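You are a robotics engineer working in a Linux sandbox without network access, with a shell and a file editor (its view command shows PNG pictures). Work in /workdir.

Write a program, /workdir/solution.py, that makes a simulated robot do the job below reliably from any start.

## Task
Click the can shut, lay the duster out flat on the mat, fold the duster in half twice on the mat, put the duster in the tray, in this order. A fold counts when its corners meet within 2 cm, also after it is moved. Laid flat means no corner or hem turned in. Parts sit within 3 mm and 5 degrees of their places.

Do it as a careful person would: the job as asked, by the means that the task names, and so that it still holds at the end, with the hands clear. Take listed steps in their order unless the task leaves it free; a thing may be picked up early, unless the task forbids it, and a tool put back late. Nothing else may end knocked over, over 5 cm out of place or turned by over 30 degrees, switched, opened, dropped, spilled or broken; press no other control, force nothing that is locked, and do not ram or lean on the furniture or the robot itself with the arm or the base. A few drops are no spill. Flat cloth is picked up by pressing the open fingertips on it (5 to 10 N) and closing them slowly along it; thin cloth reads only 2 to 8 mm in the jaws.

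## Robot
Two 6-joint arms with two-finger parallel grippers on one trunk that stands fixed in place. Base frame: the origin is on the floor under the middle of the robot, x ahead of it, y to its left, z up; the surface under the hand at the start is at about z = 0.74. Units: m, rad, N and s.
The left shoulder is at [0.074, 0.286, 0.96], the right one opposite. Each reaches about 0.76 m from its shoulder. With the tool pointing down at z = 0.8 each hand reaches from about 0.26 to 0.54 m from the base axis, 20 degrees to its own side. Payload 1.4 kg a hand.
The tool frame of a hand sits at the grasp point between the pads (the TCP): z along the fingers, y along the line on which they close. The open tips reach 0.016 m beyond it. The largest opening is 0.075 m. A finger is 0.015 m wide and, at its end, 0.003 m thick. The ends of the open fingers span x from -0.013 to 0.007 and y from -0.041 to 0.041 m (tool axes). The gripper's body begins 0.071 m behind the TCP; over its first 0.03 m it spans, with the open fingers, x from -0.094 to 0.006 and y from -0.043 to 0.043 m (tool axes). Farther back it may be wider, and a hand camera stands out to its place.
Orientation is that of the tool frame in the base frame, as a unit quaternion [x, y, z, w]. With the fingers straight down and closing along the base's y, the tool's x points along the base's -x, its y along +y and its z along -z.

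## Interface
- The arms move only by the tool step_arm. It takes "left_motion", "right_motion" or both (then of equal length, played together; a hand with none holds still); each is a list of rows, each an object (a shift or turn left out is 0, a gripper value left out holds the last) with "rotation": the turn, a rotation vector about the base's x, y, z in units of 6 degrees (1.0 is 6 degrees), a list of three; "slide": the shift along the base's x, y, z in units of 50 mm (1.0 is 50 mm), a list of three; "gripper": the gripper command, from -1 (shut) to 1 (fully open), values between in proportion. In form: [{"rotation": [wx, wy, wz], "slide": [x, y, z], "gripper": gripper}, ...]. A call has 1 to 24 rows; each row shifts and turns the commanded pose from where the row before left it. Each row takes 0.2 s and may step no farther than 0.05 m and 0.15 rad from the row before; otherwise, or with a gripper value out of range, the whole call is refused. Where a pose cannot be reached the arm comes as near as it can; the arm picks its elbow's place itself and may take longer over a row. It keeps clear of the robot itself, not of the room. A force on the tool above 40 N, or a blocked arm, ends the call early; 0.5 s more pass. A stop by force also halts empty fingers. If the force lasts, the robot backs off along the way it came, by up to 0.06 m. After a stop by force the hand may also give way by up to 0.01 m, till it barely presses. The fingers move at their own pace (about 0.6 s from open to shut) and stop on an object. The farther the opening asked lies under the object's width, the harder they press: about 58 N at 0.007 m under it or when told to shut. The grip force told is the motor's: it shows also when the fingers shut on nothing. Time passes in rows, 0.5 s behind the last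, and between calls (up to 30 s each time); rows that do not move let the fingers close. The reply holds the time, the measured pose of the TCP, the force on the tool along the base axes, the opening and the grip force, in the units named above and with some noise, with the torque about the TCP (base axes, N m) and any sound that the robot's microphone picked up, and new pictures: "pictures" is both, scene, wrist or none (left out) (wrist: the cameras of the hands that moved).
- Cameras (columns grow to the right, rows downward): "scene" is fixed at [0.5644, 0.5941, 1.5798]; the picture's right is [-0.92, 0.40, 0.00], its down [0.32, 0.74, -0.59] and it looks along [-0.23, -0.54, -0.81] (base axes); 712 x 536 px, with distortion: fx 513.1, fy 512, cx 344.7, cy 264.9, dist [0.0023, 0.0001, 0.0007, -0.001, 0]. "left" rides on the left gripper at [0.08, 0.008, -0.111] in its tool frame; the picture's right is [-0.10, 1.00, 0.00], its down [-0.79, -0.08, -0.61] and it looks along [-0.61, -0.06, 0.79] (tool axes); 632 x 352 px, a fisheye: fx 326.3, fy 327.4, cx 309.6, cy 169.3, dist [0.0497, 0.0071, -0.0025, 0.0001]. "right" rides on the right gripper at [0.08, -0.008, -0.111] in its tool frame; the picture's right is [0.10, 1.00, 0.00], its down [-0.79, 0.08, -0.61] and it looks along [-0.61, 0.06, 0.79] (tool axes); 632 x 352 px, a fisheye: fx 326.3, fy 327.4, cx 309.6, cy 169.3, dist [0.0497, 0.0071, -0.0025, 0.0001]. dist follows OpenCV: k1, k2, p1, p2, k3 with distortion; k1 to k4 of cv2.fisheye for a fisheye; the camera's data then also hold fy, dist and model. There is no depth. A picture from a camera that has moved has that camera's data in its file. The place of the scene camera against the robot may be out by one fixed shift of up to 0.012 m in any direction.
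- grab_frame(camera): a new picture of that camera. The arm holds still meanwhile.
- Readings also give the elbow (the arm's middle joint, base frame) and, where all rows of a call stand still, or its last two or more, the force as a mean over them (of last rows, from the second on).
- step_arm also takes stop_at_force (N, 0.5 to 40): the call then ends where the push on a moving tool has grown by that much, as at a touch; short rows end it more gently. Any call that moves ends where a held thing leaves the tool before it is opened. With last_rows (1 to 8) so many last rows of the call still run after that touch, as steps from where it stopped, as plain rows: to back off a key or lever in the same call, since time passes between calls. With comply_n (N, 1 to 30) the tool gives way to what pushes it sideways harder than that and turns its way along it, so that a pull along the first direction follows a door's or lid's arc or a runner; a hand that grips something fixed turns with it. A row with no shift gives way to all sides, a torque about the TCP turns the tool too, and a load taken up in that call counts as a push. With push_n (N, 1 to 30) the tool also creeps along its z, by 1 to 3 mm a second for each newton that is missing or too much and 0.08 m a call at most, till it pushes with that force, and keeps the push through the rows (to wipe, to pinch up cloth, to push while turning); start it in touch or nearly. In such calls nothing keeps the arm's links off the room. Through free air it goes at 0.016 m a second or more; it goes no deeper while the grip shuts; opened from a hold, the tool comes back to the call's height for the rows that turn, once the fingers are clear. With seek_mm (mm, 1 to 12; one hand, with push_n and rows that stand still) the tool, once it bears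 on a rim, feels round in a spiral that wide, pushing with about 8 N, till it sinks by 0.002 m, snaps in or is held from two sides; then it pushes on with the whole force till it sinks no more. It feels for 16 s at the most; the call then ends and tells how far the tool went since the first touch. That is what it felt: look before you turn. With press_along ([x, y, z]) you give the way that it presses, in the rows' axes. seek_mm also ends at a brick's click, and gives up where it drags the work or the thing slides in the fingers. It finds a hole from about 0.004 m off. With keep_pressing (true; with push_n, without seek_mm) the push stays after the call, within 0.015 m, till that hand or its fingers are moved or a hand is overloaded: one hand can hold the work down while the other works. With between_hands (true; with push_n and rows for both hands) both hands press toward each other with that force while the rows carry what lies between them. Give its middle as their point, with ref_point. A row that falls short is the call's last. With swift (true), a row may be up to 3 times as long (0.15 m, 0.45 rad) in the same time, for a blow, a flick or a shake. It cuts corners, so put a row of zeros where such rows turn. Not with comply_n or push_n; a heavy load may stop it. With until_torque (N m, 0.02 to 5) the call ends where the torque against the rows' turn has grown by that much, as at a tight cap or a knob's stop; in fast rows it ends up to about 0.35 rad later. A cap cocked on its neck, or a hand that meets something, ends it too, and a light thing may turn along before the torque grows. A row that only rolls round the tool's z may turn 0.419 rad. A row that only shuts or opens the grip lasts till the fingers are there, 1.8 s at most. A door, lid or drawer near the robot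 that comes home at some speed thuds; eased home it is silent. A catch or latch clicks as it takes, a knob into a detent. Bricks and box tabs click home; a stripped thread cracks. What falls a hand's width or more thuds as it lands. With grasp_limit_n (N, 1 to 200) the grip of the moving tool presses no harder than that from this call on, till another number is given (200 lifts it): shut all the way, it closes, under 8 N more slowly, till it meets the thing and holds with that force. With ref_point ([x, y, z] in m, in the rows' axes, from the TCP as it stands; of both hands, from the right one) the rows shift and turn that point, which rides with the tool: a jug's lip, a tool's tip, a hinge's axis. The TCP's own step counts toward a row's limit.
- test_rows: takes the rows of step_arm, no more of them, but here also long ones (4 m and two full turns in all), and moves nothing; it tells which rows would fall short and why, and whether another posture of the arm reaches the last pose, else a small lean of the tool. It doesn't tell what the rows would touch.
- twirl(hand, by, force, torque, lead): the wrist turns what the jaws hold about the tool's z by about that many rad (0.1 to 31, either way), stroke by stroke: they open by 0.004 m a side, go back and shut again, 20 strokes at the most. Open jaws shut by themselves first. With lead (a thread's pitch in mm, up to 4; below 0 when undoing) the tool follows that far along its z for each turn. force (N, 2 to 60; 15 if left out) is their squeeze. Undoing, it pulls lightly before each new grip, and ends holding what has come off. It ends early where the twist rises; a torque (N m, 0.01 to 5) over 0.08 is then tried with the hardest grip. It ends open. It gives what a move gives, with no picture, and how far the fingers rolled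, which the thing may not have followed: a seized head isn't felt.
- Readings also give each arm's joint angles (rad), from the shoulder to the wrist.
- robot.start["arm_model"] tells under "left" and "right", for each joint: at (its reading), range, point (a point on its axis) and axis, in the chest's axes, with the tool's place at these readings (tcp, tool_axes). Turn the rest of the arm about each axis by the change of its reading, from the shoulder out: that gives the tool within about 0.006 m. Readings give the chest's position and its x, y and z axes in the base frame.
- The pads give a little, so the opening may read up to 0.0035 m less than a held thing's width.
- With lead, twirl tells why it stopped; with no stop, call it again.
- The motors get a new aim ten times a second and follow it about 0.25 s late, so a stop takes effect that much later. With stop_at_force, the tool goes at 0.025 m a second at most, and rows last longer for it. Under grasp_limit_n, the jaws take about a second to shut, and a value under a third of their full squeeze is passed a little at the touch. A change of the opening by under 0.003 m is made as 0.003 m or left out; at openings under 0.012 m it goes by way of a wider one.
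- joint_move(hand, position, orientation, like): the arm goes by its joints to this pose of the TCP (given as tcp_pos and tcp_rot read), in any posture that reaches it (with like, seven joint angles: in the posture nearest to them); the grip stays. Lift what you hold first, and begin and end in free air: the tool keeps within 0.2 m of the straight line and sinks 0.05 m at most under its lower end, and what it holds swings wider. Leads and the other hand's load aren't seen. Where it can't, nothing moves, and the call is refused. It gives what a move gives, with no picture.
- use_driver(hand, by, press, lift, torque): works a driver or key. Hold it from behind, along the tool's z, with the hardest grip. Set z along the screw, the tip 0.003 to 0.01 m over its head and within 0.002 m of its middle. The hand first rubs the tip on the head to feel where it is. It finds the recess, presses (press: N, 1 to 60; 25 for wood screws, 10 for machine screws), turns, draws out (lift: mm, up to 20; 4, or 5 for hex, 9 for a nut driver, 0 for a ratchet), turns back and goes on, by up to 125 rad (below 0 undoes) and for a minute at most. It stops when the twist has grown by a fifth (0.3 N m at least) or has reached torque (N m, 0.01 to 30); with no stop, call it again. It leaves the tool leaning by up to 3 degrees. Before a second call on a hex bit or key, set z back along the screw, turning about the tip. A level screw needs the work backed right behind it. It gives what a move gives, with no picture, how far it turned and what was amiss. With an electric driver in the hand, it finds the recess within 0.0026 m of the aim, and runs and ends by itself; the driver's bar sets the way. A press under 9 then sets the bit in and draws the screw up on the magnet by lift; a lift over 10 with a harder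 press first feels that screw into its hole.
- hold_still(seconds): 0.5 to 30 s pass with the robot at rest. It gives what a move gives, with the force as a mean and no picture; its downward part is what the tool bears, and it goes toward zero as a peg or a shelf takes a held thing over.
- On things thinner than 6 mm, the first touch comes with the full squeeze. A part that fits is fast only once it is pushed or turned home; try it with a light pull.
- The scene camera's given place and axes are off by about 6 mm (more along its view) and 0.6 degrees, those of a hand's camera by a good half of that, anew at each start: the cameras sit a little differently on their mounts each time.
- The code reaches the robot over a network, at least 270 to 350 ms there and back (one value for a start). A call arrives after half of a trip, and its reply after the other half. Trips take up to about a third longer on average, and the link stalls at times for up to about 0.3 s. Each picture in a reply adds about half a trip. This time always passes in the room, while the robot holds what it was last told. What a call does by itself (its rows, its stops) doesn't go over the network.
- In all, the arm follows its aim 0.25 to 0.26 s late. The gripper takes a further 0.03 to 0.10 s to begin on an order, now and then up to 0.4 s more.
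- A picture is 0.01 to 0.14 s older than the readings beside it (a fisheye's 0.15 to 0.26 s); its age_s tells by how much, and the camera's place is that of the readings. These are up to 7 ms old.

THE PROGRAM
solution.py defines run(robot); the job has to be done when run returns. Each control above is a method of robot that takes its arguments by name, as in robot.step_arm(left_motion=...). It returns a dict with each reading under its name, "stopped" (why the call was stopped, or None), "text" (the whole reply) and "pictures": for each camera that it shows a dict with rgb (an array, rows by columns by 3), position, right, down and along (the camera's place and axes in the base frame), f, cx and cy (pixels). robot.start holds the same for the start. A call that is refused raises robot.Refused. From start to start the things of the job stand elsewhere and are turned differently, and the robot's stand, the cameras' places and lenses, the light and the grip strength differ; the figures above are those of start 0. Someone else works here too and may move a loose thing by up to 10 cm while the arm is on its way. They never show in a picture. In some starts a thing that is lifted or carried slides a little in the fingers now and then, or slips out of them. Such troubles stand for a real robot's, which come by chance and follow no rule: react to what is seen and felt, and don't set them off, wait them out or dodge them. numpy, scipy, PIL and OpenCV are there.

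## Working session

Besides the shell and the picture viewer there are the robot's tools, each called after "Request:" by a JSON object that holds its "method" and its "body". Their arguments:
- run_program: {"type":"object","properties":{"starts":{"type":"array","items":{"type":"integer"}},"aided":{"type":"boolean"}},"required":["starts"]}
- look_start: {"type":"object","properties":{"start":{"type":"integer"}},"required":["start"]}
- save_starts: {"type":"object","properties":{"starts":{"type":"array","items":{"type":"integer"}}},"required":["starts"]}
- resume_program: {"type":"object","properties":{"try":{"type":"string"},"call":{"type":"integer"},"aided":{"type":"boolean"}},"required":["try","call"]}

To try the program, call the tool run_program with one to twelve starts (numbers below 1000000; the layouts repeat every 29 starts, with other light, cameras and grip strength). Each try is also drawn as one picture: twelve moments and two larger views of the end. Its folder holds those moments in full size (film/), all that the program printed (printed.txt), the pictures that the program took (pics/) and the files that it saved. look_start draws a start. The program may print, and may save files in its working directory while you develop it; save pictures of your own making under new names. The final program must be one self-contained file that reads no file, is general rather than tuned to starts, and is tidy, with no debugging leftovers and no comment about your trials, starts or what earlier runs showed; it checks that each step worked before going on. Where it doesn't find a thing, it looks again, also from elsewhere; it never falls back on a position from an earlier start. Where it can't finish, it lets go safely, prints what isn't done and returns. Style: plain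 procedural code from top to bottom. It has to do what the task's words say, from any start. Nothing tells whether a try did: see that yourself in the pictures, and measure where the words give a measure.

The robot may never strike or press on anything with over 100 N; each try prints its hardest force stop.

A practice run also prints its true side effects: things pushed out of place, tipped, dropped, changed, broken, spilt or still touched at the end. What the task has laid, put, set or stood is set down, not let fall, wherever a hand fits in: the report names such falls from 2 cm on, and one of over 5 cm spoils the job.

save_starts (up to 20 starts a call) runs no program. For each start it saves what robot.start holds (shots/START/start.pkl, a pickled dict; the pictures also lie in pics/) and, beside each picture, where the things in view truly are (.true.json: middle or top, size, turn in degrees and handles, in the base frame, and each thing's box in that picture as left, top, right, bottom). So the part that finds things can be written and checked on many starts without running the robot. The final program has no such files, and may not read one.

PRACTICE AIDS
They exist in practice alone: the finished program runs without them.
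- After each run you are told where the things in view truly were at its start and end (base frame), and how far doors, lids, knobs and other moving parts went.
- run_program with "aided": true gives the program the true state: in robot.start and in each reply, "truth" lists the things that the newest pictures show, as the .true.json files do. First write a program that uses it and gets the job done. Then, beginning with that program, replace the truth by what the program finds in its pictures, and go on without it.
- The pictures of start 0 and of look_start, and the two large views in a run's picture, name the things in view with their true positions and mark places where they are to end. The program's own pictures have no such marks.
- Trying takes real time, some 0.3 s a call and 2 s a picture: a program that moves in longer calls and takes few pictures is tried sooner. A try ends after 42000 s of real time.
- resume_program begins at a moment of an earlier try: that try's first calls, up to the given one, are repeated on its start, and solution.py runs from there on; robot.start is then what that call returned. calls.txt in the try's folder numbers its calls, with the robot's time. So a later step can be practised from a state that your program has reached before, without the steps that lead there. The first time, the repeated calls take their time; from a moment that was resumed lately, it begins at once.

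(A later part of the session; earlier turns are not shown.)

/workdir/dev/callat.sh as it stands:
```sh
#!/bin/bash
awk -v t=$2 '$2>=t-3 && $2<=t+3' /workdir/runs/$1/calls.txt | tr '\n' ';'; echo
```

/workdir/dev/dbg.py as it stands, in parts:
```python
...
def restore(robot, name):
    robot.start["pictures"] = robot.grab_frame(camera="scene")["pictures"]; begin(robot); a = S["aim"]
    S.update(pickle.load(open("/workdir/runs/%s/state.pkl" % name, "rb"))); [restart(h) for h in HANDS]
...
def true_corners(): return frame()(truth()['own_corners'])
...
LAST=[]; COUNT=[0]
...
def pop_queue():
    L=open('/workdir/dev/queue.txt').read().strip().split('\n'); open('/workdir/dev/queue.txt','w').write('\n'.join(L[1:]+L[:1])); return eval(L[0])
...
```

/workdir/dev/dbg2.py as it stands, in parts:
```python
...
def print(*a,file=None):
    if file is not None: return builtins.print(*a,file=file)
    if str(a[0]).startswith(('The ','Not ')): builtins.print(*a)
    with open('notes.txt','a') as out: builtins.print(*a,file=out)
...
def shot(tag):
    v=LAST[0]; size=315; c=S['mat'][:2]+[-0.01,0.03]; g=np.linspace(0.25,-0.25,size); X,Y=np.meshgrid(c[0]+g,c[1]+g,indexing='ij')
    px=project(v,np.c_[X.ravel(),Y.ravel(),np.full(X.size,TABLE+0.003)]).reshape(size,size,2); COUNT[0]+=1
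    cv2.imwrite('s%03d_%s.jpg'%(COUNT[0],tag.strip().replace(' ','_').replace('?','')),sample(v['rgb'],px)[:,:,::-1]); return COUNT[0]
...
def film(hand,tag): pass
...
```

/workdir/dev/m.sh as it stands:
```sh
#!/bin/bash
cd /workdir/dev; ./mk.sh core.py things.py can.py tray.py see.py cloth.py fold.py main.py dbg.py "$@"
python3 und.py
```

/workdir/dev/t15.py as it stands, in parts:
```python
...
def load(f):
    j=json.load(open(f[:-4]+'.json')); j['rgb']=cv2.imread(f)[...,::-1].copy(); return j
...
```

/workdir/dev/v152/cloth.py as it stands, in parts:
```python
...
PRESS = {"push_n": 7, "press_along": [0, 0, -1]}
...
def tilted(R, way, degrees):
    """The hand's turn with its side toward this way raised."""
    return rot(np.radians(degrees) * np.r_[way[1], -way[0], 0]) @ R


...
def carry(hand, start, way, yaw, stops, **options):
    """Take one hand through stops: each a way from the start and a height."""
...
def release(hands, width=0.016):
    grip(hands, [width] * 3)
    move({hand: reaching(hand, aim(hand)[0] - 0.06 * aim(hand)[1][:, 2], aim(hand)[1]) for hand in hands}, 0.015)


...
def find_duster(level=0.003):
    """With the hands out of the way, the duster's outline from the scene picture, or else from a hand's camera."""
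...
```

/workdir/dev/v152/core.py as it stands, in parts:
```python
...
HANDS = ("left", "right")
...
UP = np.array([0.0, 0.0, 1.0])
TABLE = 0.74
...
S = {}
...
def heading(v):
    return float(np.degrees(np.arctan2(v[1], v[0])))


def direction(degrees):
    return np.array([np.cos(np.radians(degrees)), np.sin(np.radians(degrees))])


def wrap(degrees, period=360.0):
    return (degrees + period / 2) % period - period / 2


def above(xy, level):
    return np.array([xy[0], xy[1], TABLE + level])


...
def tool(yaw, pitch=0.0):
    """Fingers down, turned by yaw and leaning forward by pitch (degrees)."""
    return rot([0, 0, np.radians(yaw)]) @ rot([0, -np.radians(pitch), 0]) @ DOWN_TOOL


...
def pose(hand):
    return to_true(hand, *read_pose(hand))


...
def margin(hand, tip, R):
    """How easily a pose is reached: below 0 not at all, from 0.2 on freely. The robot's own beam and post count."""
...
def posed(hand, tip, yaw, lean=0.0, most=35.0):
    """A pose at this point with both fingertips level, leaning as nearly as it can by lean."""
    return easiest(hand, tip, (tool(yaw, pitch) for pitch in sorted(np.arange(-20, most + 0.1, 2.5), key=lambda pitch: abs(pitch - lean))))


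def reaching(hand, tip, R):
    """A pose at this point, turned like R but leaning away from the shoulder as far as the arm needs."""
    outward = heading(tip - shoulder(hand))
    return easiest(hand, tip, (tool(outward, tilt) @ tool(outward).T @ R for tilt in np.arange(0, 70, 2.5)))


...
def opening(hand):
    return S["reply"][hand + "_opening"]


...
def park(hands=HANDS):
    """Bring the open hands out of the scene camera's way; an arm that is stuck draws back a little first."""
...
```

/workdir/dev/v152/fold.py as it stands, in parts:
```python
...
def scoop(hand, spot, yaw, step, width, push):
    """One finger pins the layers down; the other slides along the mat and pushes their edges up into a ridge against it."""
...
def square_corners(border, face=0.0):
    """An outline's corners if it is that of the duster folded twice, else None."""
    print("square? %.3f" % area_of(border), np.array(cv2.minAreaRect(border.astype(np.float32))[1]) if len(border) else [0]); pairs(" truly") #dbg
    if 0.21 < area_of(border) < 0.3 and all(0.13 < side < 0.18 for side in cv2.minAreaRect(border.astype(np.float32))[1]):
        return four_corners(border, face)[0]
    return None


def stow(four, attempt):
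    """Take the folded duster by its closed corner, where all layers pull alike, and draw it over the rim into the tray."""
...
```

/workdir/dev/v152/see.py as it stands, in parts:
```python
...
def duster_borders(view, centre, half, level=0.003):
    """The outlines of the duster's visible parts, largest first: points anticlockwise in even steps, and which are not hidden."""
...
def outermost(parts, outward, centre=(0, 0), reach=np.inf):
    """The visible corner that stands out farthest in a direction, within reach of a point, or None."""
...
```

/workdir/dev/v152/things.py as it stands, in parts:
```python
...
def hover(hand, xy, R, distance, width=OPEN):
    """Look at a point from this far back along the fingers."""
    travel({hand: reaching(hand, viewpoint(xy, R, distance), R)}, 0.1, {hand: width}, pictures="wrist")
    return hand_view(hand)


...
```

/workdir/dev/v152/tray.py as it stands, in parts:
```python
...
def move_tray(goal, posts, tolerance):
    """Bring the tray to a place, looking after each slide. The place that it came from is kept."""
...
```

Request:
{"method": "resume_program", "body": {"try": "153_start70", "call": 181, "aided": true}}

```text
start 70: the program ran to its end; ended at 471 s after 49 calls; force stops 0; side effects: none; picture: runs/154_start70/film.png
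truly, at the start (base frame, m): wax can middle [0.394, -0.357, 0.759], turned -124.0 degrees; wax can lid middle [0.324, -0.249, 0.746], turned -170.0 degrees; duster middle [0.512, -0.221, 0.758], its own corners [[0.452, -0.207, 0.741], [0.44, -0.294, 0.755], [0.557, -0.184, 0.743], [0.491, -0.111, 0.744]], 25% lying open; mat top [0.46, 0.005, 0.74], turned -90.0 degrees; tray top [0.453, 0.266, 0.744], turned -116.0 degrees; crayon middle [0.372, -0.461, 0.748], turned -20.0 degrees; tray middle [0.453, 0.266, 0.755], turned -116.0 degrees
truly, at the end (base frame, m): wax can middle [0.393, -0.356, 0.759], turned -123.0 degrees; wax can lid middle [0.393, -0.356, 0.777], turned -158.0 degrees; duster middle [0.391, 0.04, 0.745], its own corners [[0.32, -0.027, 0.752], [0.319, -0.032, 0.746], [0.323, -0.033, 0.742], [0.323, -0.023, 0.753]], 26% lying open; mat top [0.46, 0.005, 0.74], turned -90.0 degrees; tray top [0.386, 0.321, 0.744], turned -90.0 degrees; tray middle [0.386, 0.321, 0.755], turned -90.0 degrees; crayon middle [0.372, -0.461, 0.748], turned -20.0 degrees
```

```bash
cd /workdir/dev; cat ../runs/154_start70/notes.txt; cat > zv.py <<'E'
import sys,glob,cv2,numpy as np
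d=glob.glob('/workdir/runs/%s*'%sys.argv[1])[0]
box=[int(a) for a in sys.argv[2:6]] or [250,130,520,330]
ims=[]
for f in sorted(glob.glob(d+'/[zw]0*.jpg'),key=lambda f:f.split('/')[-1][1:]):
    im=cv2.imread(f); n=f.split('/')[-1]
    im=im[box[1]:box[3],box[0]:box[2]] if n[0]=='z' else im[40:,100:530]
    im=cv2.resize(im,(380,280)); cv2.putText(im,n[4:-4],(4,16),0,0.55,(0,0,255),2); ims.append(im)
while len(ims)%4: ims.append(ims[0]*0)
cv2.imwrite('/workdir/tmp/a.png',np.vstack([np.hstack(ims[i:i+4]) for i in range(0,len(ims),4)]))
E
python3 zv.py 154
```

```text
{'bite': 0.015, 'along': 0.045, 'over': 0.0}
394 start -4,1,7 -10,288,28 -8,285,24 LR [328. -56.   2.] [218. 409. 234.] o 75.1
 end [array([ 0.464, -0.055]), array([ 0.324, -0.056])]
 end [array([0.317, 0.228]), array([0.453, 0.229])]
415 astride -4,1,7 -10,288,30 -7,285,26 LR [328. -57.   2.] [360. 213.  33.] o 45.1
418 shut -4,1,7 -11,270,45 -8,269,39 LR [328. -57.   2.] [360. 212.  34.] o 2.2
421 lift -4,1,7 -9,211,91 -7,215,86 LR [328. -57.   2.] [362. 158.  79.] o 2.2
426 coming -4,2,7 -9,19,23 -6,24,25 LR [328. -58.   2.] [363. -26.  27.] o 2.2
430 down -3,0,4 0,5,11 3,7,11 LR [326. -58.   2.] [366. -39.  12.] o 2.2
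435 let -3,0,4 -2,5,11 0,8,11 LR [326. -58.   2.] [360. -58.  47.] o 30.3
466 ironed -3,1,4 -2,6,10 0,9,11 LR [328. -38.   2.] [219. 405. 232.] o 75.1
#24 twicer 0.26 [[328, -38, 2], [324, -37, 6], [325, -32, 12], [328, -28, 13]]
 gap 12 e0
== twice t=470
```

View /workdir/tmp/a.png

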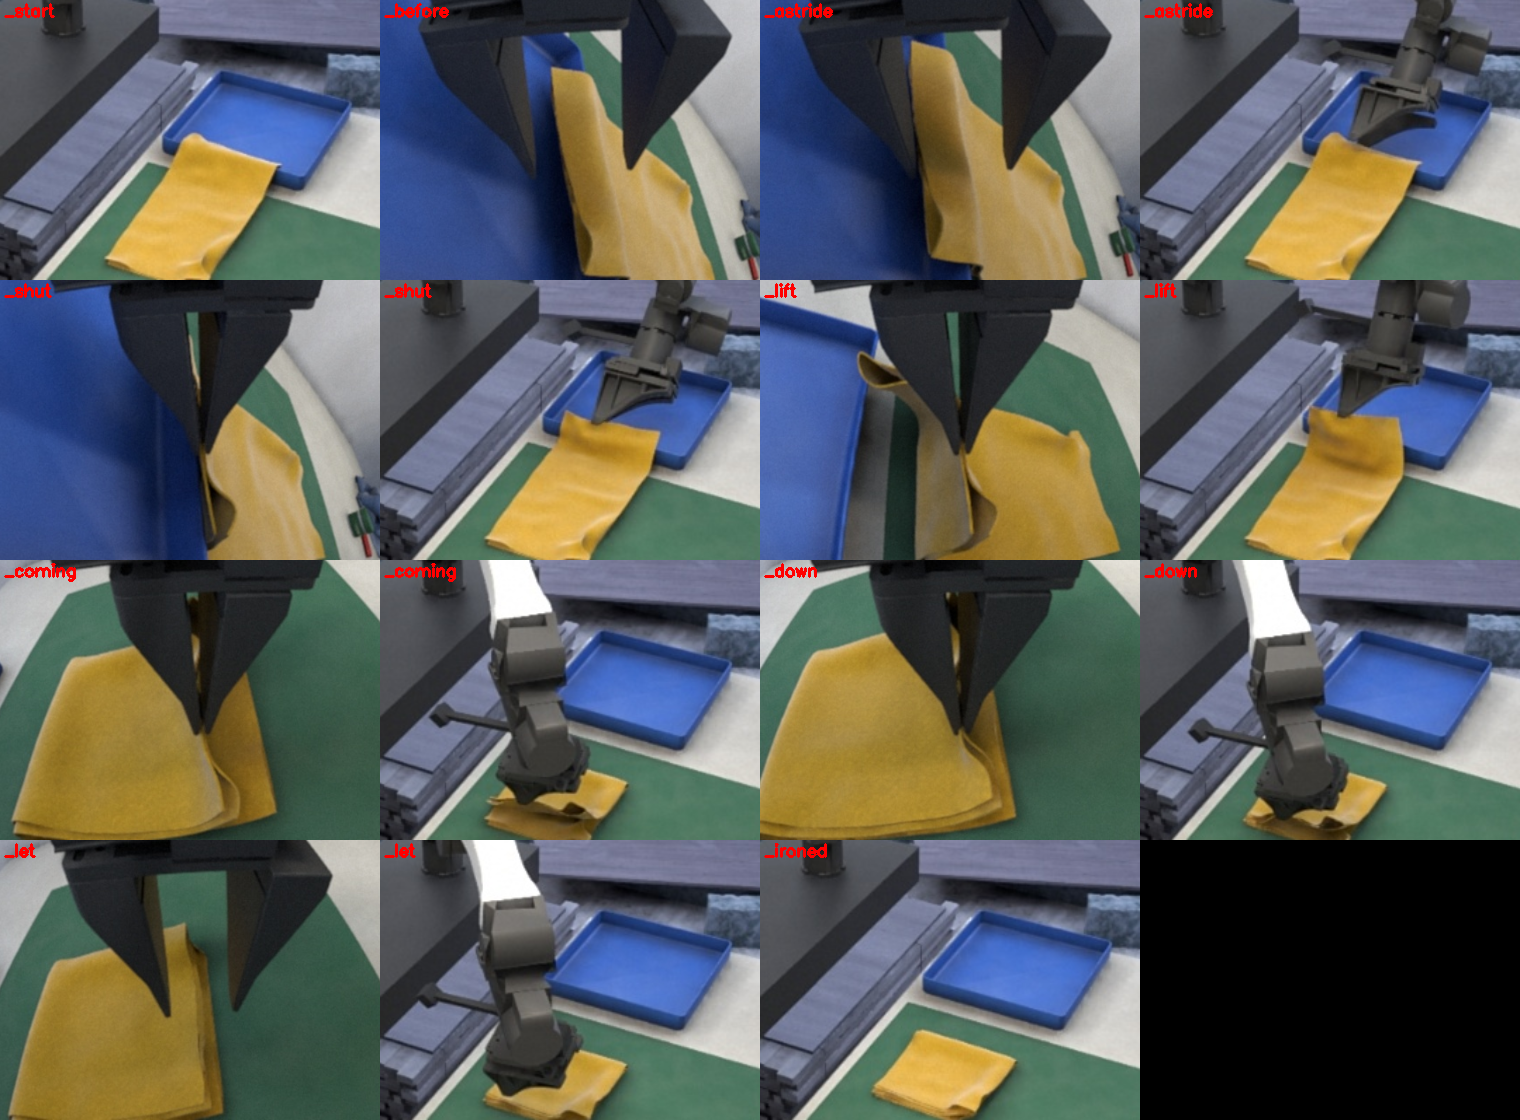

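```bash
cd /workdir/dev; ./callat.sh 154_start70 435; grep -n " 43[3-7]\." ../runs/154_start70/calls.txt; cat > x0.py <<'E'
V={}; LIMIT=9999
def setup(): pass
def rel(tag):
    c=true_corners()[S["roles"]]*1000-[0,0,740]; shot(tag); scene(tag); print("%.0f"%S["reply"]["time"],tag,*["%d,%d,%d"%tuple(c[k]-c[0]) for k in (1,2,3)],"LR",c[0].round(),((pose("left")[0]-TABLE*UP)*1000).round(),"o %.1f"%(opening("left")*1000))
def scene(tag):
    COUNT[0]+=1; cv2.imwrite("z%03d_%s.jpg"%(COUNT[0],tag),LAST[0]["rgb"][...,::-1])
E
cat > e70.py <<'E'
def run(robot):
    restore(robot, "153_start70"); P=pop_queue(); print(P); hand="left"
    four=square_corners(find_duster()[0]); rel("start")
    if P["v"]==1:
        globals()["pairs"]=rel; stow(four,0); park(); rel("end"); return
    face=heading(four[2]["tip"]-four[3]["tip"])+90; spot=four[3]["tip"]+P["share"]*(four[2]["tip"]-four[3]["tip"]); way=direction(face)
    view = hover(hand, spot + 0.02 * direction(face - 90), posed(hand, above(spot, 0), face - 90, most=40)[1], 0.08)
    edge = outermost(duster_borders(view, spot, 0.1, 0.006), face, spot, 0.015)["point"]; spot=spot+((edge-spot)@way)*way
    scoop(hand, spot, face - 90, P["step"], P["w"], dict(PRESS, push_n=9.5)); rel("scooped")
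    carry(hand, pose(hand)[0][:2], way, face - 90, [(0.005, 0.025), (0.03, 0.04)]); rel("lift"); film(hand,"lift")
    middle, face = S["tray"][0], wrap(S["tray"][1], 90) + 90; way=direction(face); middle=middle+(P["share"]-0.5)*0.14*direction(face-90)
    carry(hand, middle, way, face - 90, [(-0.15, 0.06), (-0.08, 0.06)]); rel("rim"); film(hand,"rim")
    carry(hand, middle, way, face - 90, [(0.0, 0.05)]); rel("in"); film(hand,"in")
    carry(hand, middle, way, face - 90, [(0.04, 0.03), (0.068, 0.012)]); rel("down"); film(hand,"down")
    release([hand], 0.04); film(hand,"free"); park(); rel("end")
E
cat > queue.txt <<'E'
dict(v=1)
dict(v=2,share=0.5,step=0.0035,w=0.04)
E
./m.sh x0.py e70.py
```

```text
209 432.6 s step_arm;210 433.8 s step_arm;211 435.0 s step_arm;212 435.4 s grab_frame;213 435.9 s grab_frame;
210:210 433.8 s step_arm
211:211 435.0 s step_arm
212:212 435.4 s grab_frame
213:213 435.9 s grab_frame
dups ['play', 'fold_once', 'run', 'report', 'pairs']
shadow cloth in layer_gap
undefined run {'refusal'}
```

Request:
{"method": "resume_program", "body": {"try": "154_start70", "call": 211, "aided": true}}

```text
start 70: the program ran to its end; ended at 488 s after 32 calls; force stops 0; side effects: none; picture: runs/155_start70/film.png
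truly, at the start (base frame, m): wax can middle [0.394, -0.357, 0.759], turned -124.0 degrees; wax can lid middle [0.324, -0.249, 0.746], turned -170.0 degrees; duster middle [0.512, -0.221, 0.758], its own corners [[0.452, -0.207, 0.741], [0.44, -0.294, 0.755], [0.557, -0.184, 0.743], [0.491, -0.111, 0.744]], 25% lying open; mat top [0.46, 0.005, 0.74], turned -90.0 degrees; tray top [0.453, 0.266, 0.744], turned -116.0 degrees; crayon middle [0.372, -0.461, 0.748], turned -20.0 degrees; tray middle [0.453, 0.266, 0.755], turned -116.0 degrees
truly, at the end (base frame, m): wax can middle [0.393, -0.356, 0.759], turned -123.0 degrees; wax can lid middle [0.393, -0.356, 0.777], turned -158.0 degrees; duster middle [0.387, 0.307, 0.75], its own corners [[0.353, 0.221, 0.758], [0.352, 0.213, 0.753], [0.357, 0.212, 0.746], [0.346, 0.226, 0.757]], 26% lying open; mat top [0.46, 0.005, 0.74], turned -90.0 degrees; tray top [0.386, 0.321, 0.744], turned -90.0 degrees; crayon middle [0.372, -0.461, 0.748], turned -20.0 degrees; tray middle [0.386, 0.321, 0.755], turned -90.0 degrees
```

Request:
{"method": "resume_program", "body": {"try": "154_start70", "call": 211, "aided": true}}

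```text
start 70: the program ran to its end; ended at 495 s after 43 calls; force stops 0; side effects: none; picture: runs/156_start70/film.png
truly, at the start (base frame, m): wax can middle [0.394, -0.357, 0.759], turned -124.0 degrees; wax can lid middle [0.324, -0.249, 0.746], turned -170.0 degrees; duster middle [0.512, -0.221, 0.758], its own corners [[0.452, -0.207, 0.741], [0.44, -0.294, 0.755], [0.557, -0.184, 0.743], [0.491, -0.111, 0.744]], 25% lying open; mat top [0.46, 0.005, 0.74], turned -90.0 degrees; tray top [0.453, 0.266, 0.744], turned -116.0 degrees; crayon middle [0.372, -0.461, 0.748], turned -20.0 degrees; tray middle [0.453, 0.266, 0.755], turned -116.0 degrees
truly, at the end (base frame, m): wax can middle [0.393, -0.356, 0.759], turned -123.0 degrees; wax can lid middle [0.393, -0.356, 0.777], turned -158.0 degrees; duster middle [0.385, 0.338, 0.749], its own corners [[0.313, 0.277, 0.756], [0.31, 0.259, 0.752], [0.314, 0.259, 0.746], [0.31, 0.297, 0.753]], 27% lying open; mat top [0.46, 0.005, 0.74], turned -90.0 degrees; tray top [0.386, 0.321, 0.744], turned -90.0 degrees; crayon middle [0.372, -0.461, 0.748], turned -20.0 degrees; tray middle [0.386, 0.321, 0.755], turned -90.0 degrees
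```

```bash
cd /workdir/dev; cat ../runs/15[56]_start70/notes.txt; python3 zv.py 156
```

```text
{'v': 1}
square? 0.249 [0.151 0.157]
#1 truly 0.27 [[326, -57, 2], [322, -57, 6], [323, -52, 13], [326, -48, 13]]
440 start -3,0,4 -2,5,11 0,8,11 LR [326. -57.   2.] [219. 407. 248.] o 75.1
 scoop slid 0 -0.0/1/9 -0.3/3/9 -0.4/3/11 STOP 1.1/-1/3 0.8/1/8 o 3.7
468 scooped -3,0,4 -2,5,11 0,9,11 LR [330. -55.   2.] [444.  60.   0.] o 3.7
477 rim -2,2,5 -2,11,12 -8,14,12 LR [373. 210.   6.] [396. 324.  92.] o 3.3
488 end -4,1,7 -3,9,12 -10,14,11 LR [364. 208.   6.] [218. 407. 232.] o 75.1
{'v': 2, 'share': 0.5, 'step': 0.0035, 'w': 0.04}
square? 0.249 [0.151 0.157]
#1 truly 0.27 [[326, -57, 2], [322, -57, 6], [323, -52, 13], [326, -48, 13]]
440 start -3,0,4 -2,5,11 0,8,11 LR [326. -57.   2.] [218. 407. 248.] o 75.1
 scoop slid 1 -1.1/5/10 -1.4/6/11 STOP 1.2/3/4 STOP 1.1/2/5 1.0/2/8 o 3.3
472 scooped -4,1,5 -3,6,11 -6,24,8 LR [330. -62.   2.] [393.  62.   0.] o 3.3
476 lift -3,1,6 -3,14,10 -5,32,8 LR [323. -29.   2.] [391.  92.  39.] o 3.3
480 rim -4,1,6 -3,15,9 -4,34,10 LR [321. 124.   2.] [390. 239.  61.] o 3.3
483 in -3,0,6 0,18,10 -2,39,7 LR [313. 216.   6.] [388. 320.  50.] o 3.3
486 down -3,0,6 -1,18,10 -3,39,7 LR [321. 255.   6.] [391. 387.  15.] o 3.3
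494 end -3,0,6 0,18,10 -3,38,7 LR [321. 255.   6.] [219. 408. 228.] o 75.1
```

View /workdir/tmp/a.png

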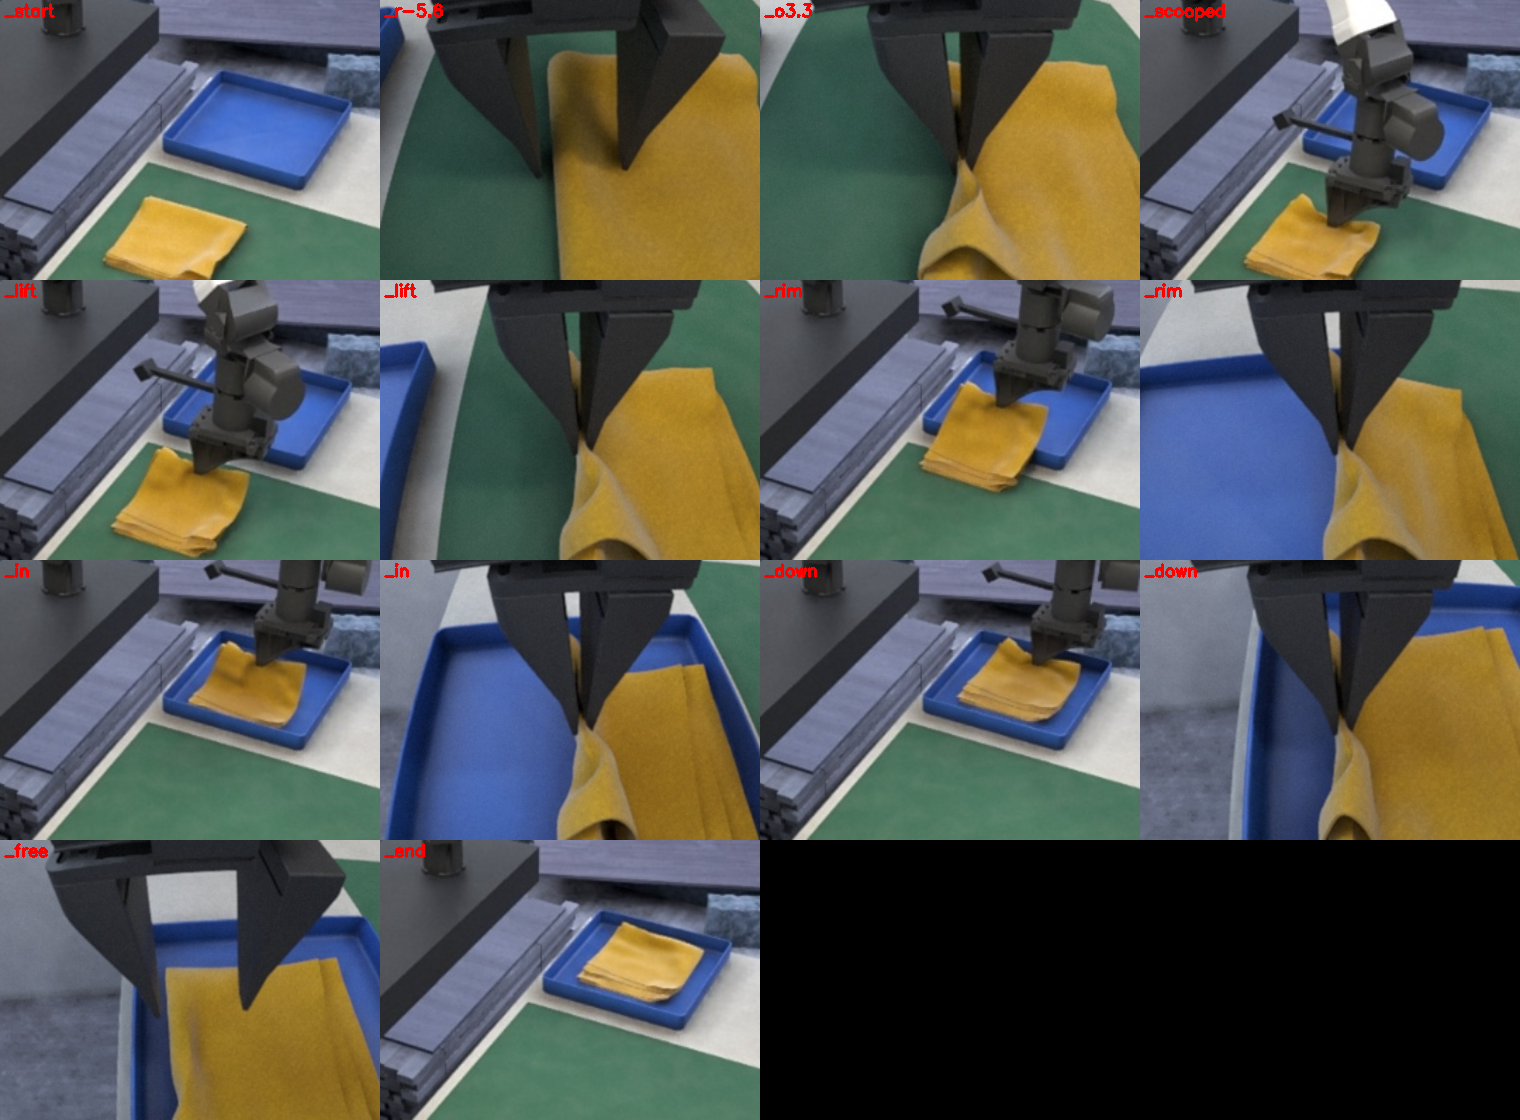

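```bash
cd /workdir/dev; cat > e71.py <<'E'
def run(robot):
    restore(robot, "153_start70"); P=pop_queue(); print(P); hand="left"
    four=square_corners(find_duster()[0]); rel("start")
    face, spot = heading(four[2]["tip"] - four[0]["tip"]), four[2]["point"]
    if "turn" in P: move_tray(lambda tray:(spot+0.2*direction(face+P["turn"]),face+P["turn"]-45),np.zeros((0,3)),0.015); print(S["tray"])
    view = hover(hand, spot + 0.02 * direction(face - 90), posed(hand, above(spot, 0), face - 90, most=40)[1], 0.08)
    corner = outermost(duster_borders(view, spot, 0.1, 0.005), face, spot, 0.04)
    scoop(hand, corner["point"], face - 90, 0.0024, 0.047, dict(PRESS, push_n=9.5)); rel("scooped"); start=pose(hand)[0][:2]
    for s in P["up"]: carry(hand, start, direction(face), face - 90, s); rel("up")
    middle, face = S["tray"][0], wrap(S["tray"][1], 90) + 45
    for s in P["down"]: carry(hand, middle, direction(face), face - 90, s); rel("down")
    release([hand], 0.04); film(hand,"free"); park(); rel("end")
E
cat > queue.txt <<'E'
dict(up=[[(0,0.03),(-0.02,0.08)],[(-0.06,0.14)],[(-0.09,0.19),(-0.09,0.235)]],down=[[(-0.1,0.235)],[(-0.1,0.205),(-0.07,0.18)],[(-0.01,0.12)],[(0.045,0.05),(0.066,0.01)]])
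dict(turn=5,up=[[(0,0.03),(0.01,0.05)]],down=[[(-0.14,0.06)],[(-0.07,0.06)],[(0.0,0.06)],[(0.04,0.04),(0.066,0.01)]])
E
./m.sh x0.py e71.py
```

```text
dups ['play', 'fold_once', 'run', 'report', 'pairs']
shadow cloth in layer_gap
undefined run {'refusal'}
```

Request:
{"method": "resume_program", "body": {"try": "154_start70", "call": 211, "aided": true}}

```text
start 70: the program ran to its end; ended at 497 s after 40 calls; force stops 0; side effects: none; picture: runs/157_start70/film.png
truly, at the start (base frame, m): wax can middle [0.394, -0.357, 0.759], turned -124.0 degrees; wax can lid middle [0.324, -0.249, 0.746], turned -170.0 degrees; duster middle [0.512, -0.221, 0.758], its own corners [[0.452, -0.207, 0.741], [0.44, -0.294, 0.755], [0.557, -0.184, 0.743], [0.491, -0.111, 0.744]], 25% lying open; mat top [0.46, 0.005, 0.74], turned -90.0 degrees; tray top [0.453, 0.266, 0.744], turned -116.0 degrees; crayon middle [0.372, -0.461, 0.748], turned -20.0 degrees; tray middle [0.453, 0.266, 0.755], turned -116.0 degrees
truly, at the end (base frame, m): wax can middle [0.393, -0.356, 0.759], turned -123.0 degrees; wax can lid middle [0.393, -0.356, 0.777], turned -158.0 degrees; duster middle [0.398, 0.346, 0.759], its own corners [[0.337, 0.298, 0.756], [0.328, 0.295, 0.753], [0.337, 0.305, 0.745], [0.333, 0.305, 0.756]], 18% lying open; mat top [0.46, 0.005, 0.74], turned -90.0 degrees; tray top [0.386, 0.321, 0.744], turned -90.0 degrees; crayon middle [0.372, -0.461, 0.748], turned -20.0 degrees; tray middle [0.386, 0.321, 0.755], turned -90.0 degrees
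```

Request:
{"method": "resume_program", "body": {"try": "154_start70", "call": 211, "aided": true}}

```text
start 70: the program ran to its end; ended at 517 s after 48 calls; force stops 0; side effects: none; picture: runs/158_start70/film.png
truly, at the start (base frame, m): wax can middle [0.394, -0.357, 0.759], turned -124.0 degrees; wax can lid middle [0.324, -0.249, 0.746], turned -170.0 degrees; duster middle [0.512, -0.221, 0.758], its own corners [[0.452, -0.207, 0.741], [0.44, -0.294, 0.755], [0.557, -0.184, 0.743], [0.491, -0.111, 0.744]], 25% lying open; mat top [0.46, 0.005, 0.74], turned -90.0 degrees; tray top [0.453, 0.266, 0.744], turned -116.0 degrees; crayon middle [0.372, -0.461, 0.748], turned -20.0 degrees; tray middle [0.453, 0.266, 0.755], turned -116.0 degrees
truly, at the end (base frame, m): wax can middle [0.393, -0.356, 0.759], turned -123.0 degrees; wax can lid middle [0.393, -0.356, 0.777], turned -158.0 degrees; duster middle [0.58, 0.246, 0.749], its own corners [[0.541, 0.159, 0.757], [0.541, 0.15, 0.752], [0.546, 0.151, 0.746], [0.536, 0.163, 0.757]], 26% lying open; mat top [0.46, 0.005, 0.74], turned -90.0 degrees; tray top [0.577, 0.262, 0.744], turned -81.0 degrees; crayon middle [0.372, -0.461, 0.748], turned -20.0 degrees
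```

```bash
cd /workdir/dev; cat ../runs/15[78]_start70/notes.txt; python3 zv.py 157; cp ../tmp/a.png ../tmp/b.png; python3 zv.py 158; python3 -c "
import cv2,numpy as np
a=np.vstack([cv2.imread('/workdir/tmp/%s.png'%n) for n in 'ba']); cv2.imwrite('/workdir/tmp/a.png',cv2.resize(a,None,fx=0.8,fy=0.8,interpolation=cv2.INTER_AREA))"
```

```text
{'up': [[(0, 0.03), (-0.02, 0.08)], [(-0.06, 0.14)], [(-0.09, 0.19), (-0.09, 0.235)]], 'down': [[(-0.1, 0.235)], [(-0.1, 0.205), (-0.07, 0.18)], [(-0.01, 0.12)], [(0.045, 0.05), (0.066, 0.01)]]}
square? 0.249 [0.151 0.157]
#1 truly 0.27 [[326, -57, 2], [322, -57, 6], [323, -52, 13], [326, -48, 13]]
440 start -3,0,4 -2,5,11 0,8,11 LR [326. -57.   2.] [219. 408. 248.] o 75.1
 scoop slid 6 -0.0/-1/8 0.2/0/12 0.0/1/10 1.0/2/10 -0.4/2/10 o 3.3
464 scooped -3,1,6 -2,5,12 0,8,13 LR [331. -55.   1.] [447.  60.   0.] o 3.3
468 up -4,0,6 -2,5,12 0,8,13 LR [339. -47.   1.] [435.  45.  72.] o 3.0
471 up -4,0,2 0,4,3 0,6,6 LR [368. -24.   1.] [412.  13. 140.] o 3.0
474 up -3,-6,0 -9,-15,18 -14,-9,24 LR [407. -14.  57.] [389.  -7. 235.] o 3.0
479 down -3,-7,-1 -8,-18,15 -13,-13,23 LR [330. 259.  57.] [323. 248. 234.] o 3.0
482 down -5,-6,-1 -12,-22,14 -17,-16,23 LR [342. 299.   6.] [344. 269. 181.] o 3.0
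484 down -12,-8,7 -1,-6,10 -5,0,11 LR [344. 301.   5.] [386. 312. 119.] o 3.0
488 down -10,-8,8 0,-6,12 -3,0,11 LR [344. 301.   5.] [439. 364.  12.] o 3.0
496 end -9,-9,8 0,-6,11 -3,0,11 LR [344. 301.   5.] [223. 412. 233.] o 75.1
{'turn': 5, 'up': [[(0, 0.03), (0.01, 0.05)]], 'down': [[(-0.14, 0.06)], [(-0.07, 0.06)], [(0.0, 0.06)], [(0.04, 0.04), (0.066, 0.01)]]}
square? 0.249 [0.151 0.157]
#1 truly 0.27 [[326, -57, 2], [322, -57, 6], [323, -52, 13], [326, -48, 13]]
440 start -3,0,4 -2,5,11 0,8,11 LR [326. -57.   2.] [219. 407. 248.] o 75.1
(array([0.583, 0.255]), 9.039501190185547)
 scoop slid 3 0.4/-1/8 0.1/1/9 -0.2/1/9 0.9/1/9 -0.1/1/10 o 3.3
493 scooped -3,1,4 -2,6,11 0,9,11 LR [329. -55.   2.] [444.  61.   0.] o 3.3
497 up -4,0,4 -3,5,11 -1,9,11 LR [339. -50.   2.] [449.  64.  35.] o 3.3
500 down -4,0,4 -3,4,10 -3,7,11 LR [424.  21.   2.] [502. 140.  63.] o 3.3
502 down -4,0,2 -4,5,6 -5,8,8 LR [464.  61.   1.] [541. 198.  62.] o 3.3
505 down -4,1,3 -5,2,2 -8,3,1 LR [531. 139.  37.] [579. 256.  53.] o 3.3
508 down -3,0,6 -3,9,11 -8,13,11 LR [549. 147.   6.] [621. 303.  14.] o 3.3
516 end -5,0,6 -4,8,11 -9,12,11 LR [552. 146.   6.] [223. 407. 234.] o 75.1
```

View /workdir/tmp/a.png

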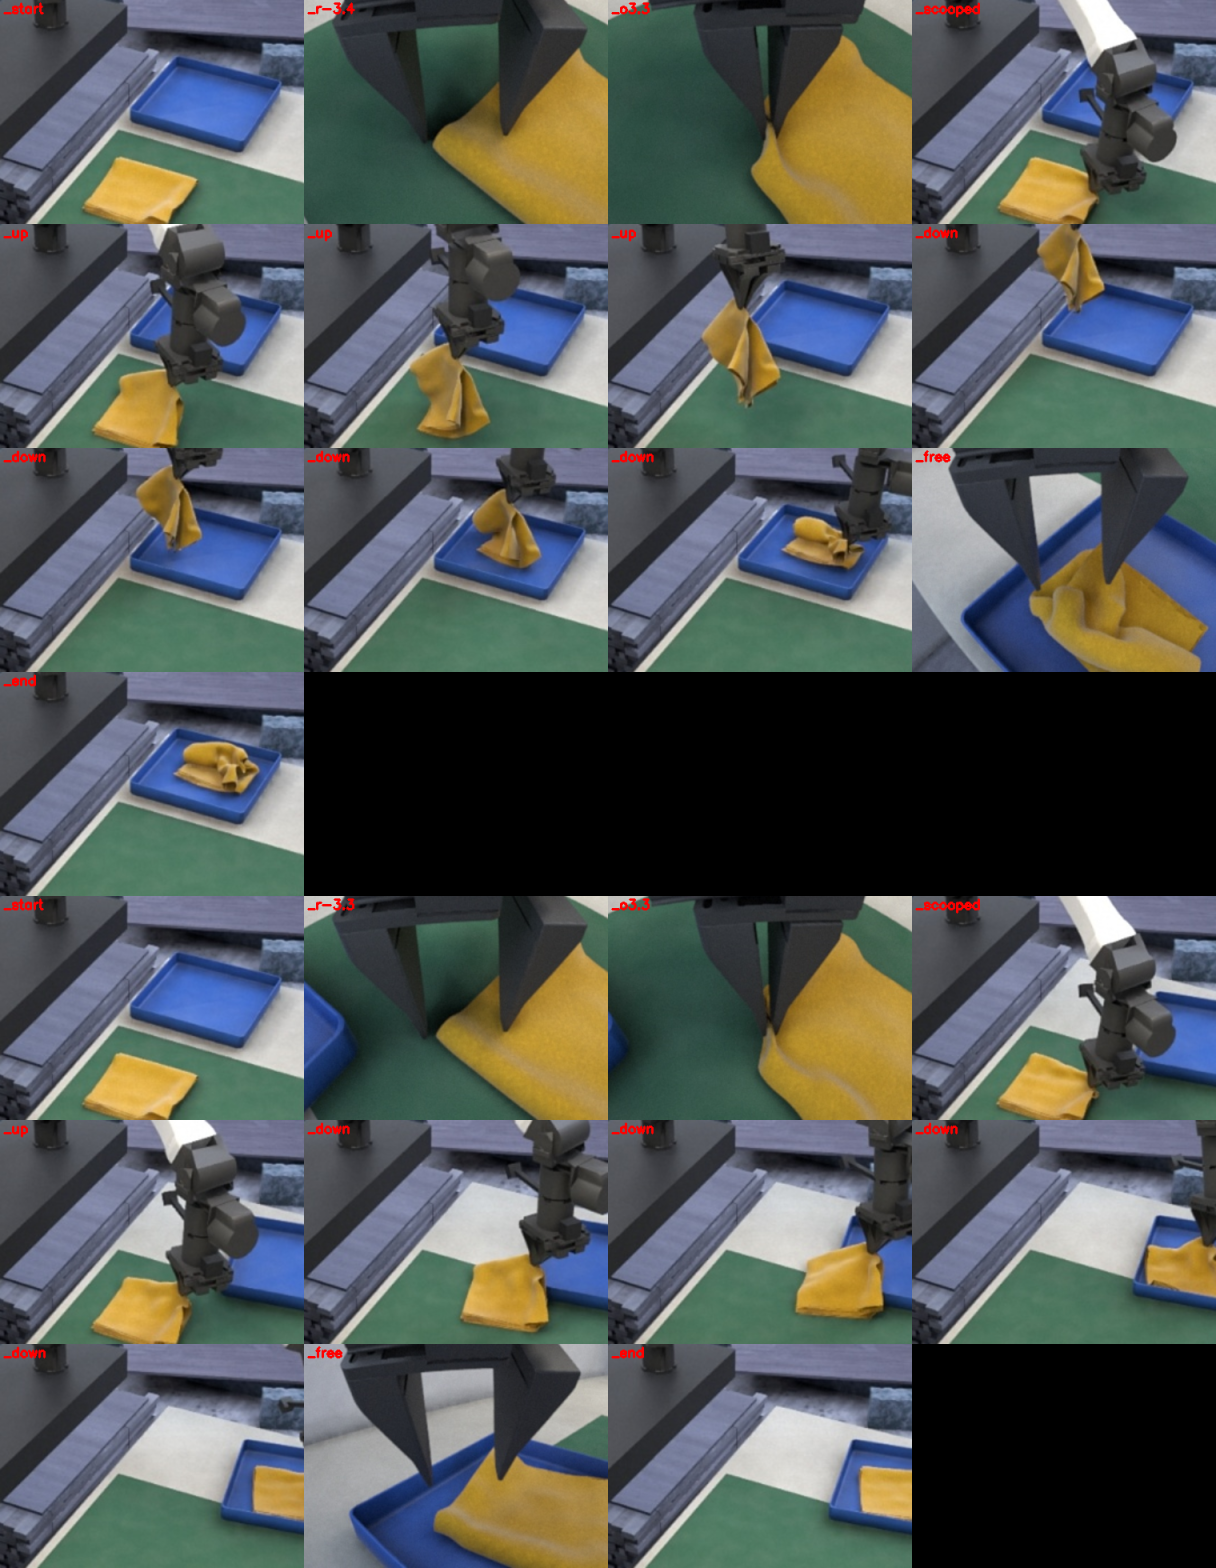

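```bash
cd /workdir; python3 - <<'E'
import glob,json,numpy as np
seen={}
for d in sorted(glob.glob('shots/*')):
    s=int(d.split('/')[-1])
    if s%29 in seen: continue
    T={}
    for f in glob.glob(d+'/pics/*.true.json'):
        j=json.load(open(f)); j=j if isinstance(j,list) else j.get('things',j)
        for t in j: T[t['name']]=t
    if 'mat' not in T: continue
    seen[s%29]=1; m=np.array(T['mat']['top'][:2])
    print(s,m,*["%s %s"%(n[:6],np.round(np.array((t.get('centre') or t.get('top'))[:2])-m,2)) for n,t in T.items() if n not in('mat','wax can lid','duster')])
E
cd dev; cat > t.py <<'E'
exec(open('core.py').read()); exec(open('cloth.py').read())
S.update(tip={h:np.zeros(3) for h in HANDS},error={"left":np.zeros(24),"right":np.zeros(24)})
for my in (0.005,0.055,0.105,0.155,0.205):
    wall=my+0.174+0.03; way=np.array([0,-1.])
    print(my,"grip",[round(margin("left",above((0.36,wall+0.01+d),z),tilted(tool(0),way,50)),2) for d,z in((0,0.03),(0.03,0.1))],
      "lay",[round(margin("left",above((0.36,wall-0.245),0.012),tilted(tool(0),way,l)),2) for l in (0,-10,-20,-30,-40)],
      "right lean %.0f"%np.degrees(np.arccos(-reaching("right",above((0.445,wall-0.25),0.008),tool(90))[1][2,2])), round(margin("right",above((0.483,wall-0.25),0.008),reaching("right",above((0.445,wall-0.25),0.008),tool(90))[1]),2))
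E
python3 t.py
```

```text
0 [0.41  0.055] wax ca [-0.09 -0.21] tray [0.02 0.24] crayon [-0.09 -0.47]
1 [0.41  0.055] wax ca [-0.11 -0.19] tray [0.05 0.29] crayon [-0.09 -0.47]
10 [0.41  0.055] wax ca [-0.07 -0.19] tray [-0.04  0.23] crayon [-0.09 -0.47]
100 [0.41  0.055] wax ca [-0.06 -0.2 ] tray [0.05 0.25] crayon [-0.09 -0.47]
101 [0.46  0.105] wax ca [-0.17 -0.22] tray [-0.06  0.2 ] crayon [-0.09 -0.47]
102 [0.41  0.105] wax ca [-0.2  -0.21] tray [-0.05  0.28] crayon [-0.09 -0.47]
103 [0.46  0.055] wax ca [-0.08 -0.19] tray [0.1  0.23] crayon [-0.09 -0.47]
104 [0.46  0.105] wax ca [-0.15 -0.38] tray [0.09 0.22] crayon [-0.09 -0.47]
11 [0.46  0.105] wax ca [-0.07 -0.26] tray [0.04 0.2 ] crayon [-0.09 -0.47] blue s [ 0.01 -0.73]
12 [0.46  0.005] wax ca [-0.07 -0.36] tray [-0.01  0.26] crayon [-0.09 -0.47]
120 [0.46  0.105] wax ca [-0.12 -0.24] tray [0.04 0.28] crayon [-0.09 -0.47]
18 [0.46  0.105] wax ca [-0.14 -0.2 ] tray [0.05 0.18] crayon [-0.09 -0.47] blue s [ 0.01 -0.73]
19 [0.41  0.005] wax ca [-0.09 -0.25] tray [0.08 0.26] crayon [-0.09 -0.47]
2 [0.46  0.055] wax ca [-0.08 -0.24] tray [0.02 0.19] crayon [-0.09 -0.47]
20 [0.46  0.205] wax ca [-0.11 -0.26] tray [0.05 0.21] crayon [-0.09 -0.47]
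21 [0.41  0.155] wax ca [-0.03 -0.38] tray [0.03 0.25] crayon [-0.09 -0.47] blue s [ 0.02 -0.73]
22 [0.46  0.105] wax ca [-0.05 -0.19] tray [0.03 0.23] crayon [-0.09 -0.47]
23 [0.46  0.105] wax ca [-0.15 -0.29] tray [0.05 0.21] crayon [-0.09 -0.47]
24 [0.46  0.205] wax ca [-0.14 -0.23] tray [-0.04  0.2 ] blue s [ 0.01 -0.73] crayon [-0.09 -0.47]
25 [0.46  0.105] wax ca [-0.06 -0.22] tray [-0.04  0.2 ] crayon [-0.09 -0.47]
26 [0.46  0.205] wax ca [-0.14 -0.24] tray [-0.02  0.2 ] crayon [-0.09 -0.47]
27 [0.41  0.055] wax ca [-0.12 -0.2 ] tray [-0.01  0.27] crayon [-0.09 -0.47]
28 [0.36  0.005] wax ca [-0.08 -0.2 ] tray [0.07 0.24] crayon [-0.09 -0.47]
3 [0.46  0.005] wax ca [-0.1  -0.19] tray [-0.06  0.26] crayon [-0.09 -0.47]
34 [0.46  0.205] wax ca [-0.08 -0.22] tray [0.07 0.19] blue s [ 0.01 -0.73] crayon [-0.09 -0.47]
35 [0.41  0.155] wax ca [-0.12 -0.25] tray [0.06 0.25] crayon [-0.09 -0.47]
36 [0.36  0.205] wax ca [-0.09 -0.23] tray [0.09 0.27] crayon [-0.09 -0.47]
37 [0.41  0.155] wax ca [-0.16 -0.25] tray [0.01 0.25] crayon [-0.09 -0.47]
38 [0.41  0.155] wax ca [-0.13 -0.23] tray [0.04 0.26] crayon [-0.09 -0.47]
0.005 grip [np.float64(0.68), np.float64(0.54)] lay [np.float64(0.41), np.float64(0.15), np.float64(-0.13), np.float64(-0.36), np.float64(-0.6)] right lean 0 0.1
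0.055 grip [np.float64(0.67), np.float64(0.36)] lay [np.float64(0.67), np.float64(0.44), np.float64(0.2), np.float64(-0.23), np.float64(-0.35)] right lean 5 0.03
0.105 grip [np.float64(0.48), np.float64(0.19)] lay [np.float64(0.78), np.float64(0.6), np.float64(0.39), np.float64(0.15), np.float64(-0.21)] right lean 13 0.03
0.155 grip [np.float64(0.3), np.float64(0.02)] lay [np.float64(0.85), np.float64(0.7), np.float64(0.54), np.float64(0.34), np.float64(0.11)] right lean 20 0.02
0.205 grip [np.float64(0.11), np.float64(-0.17)] lay [np.float64(0.9), np.float64(0.79), np.float64(0.66), np.float64(0.5), np.float64(0.31)] right lean 30 0.07
```

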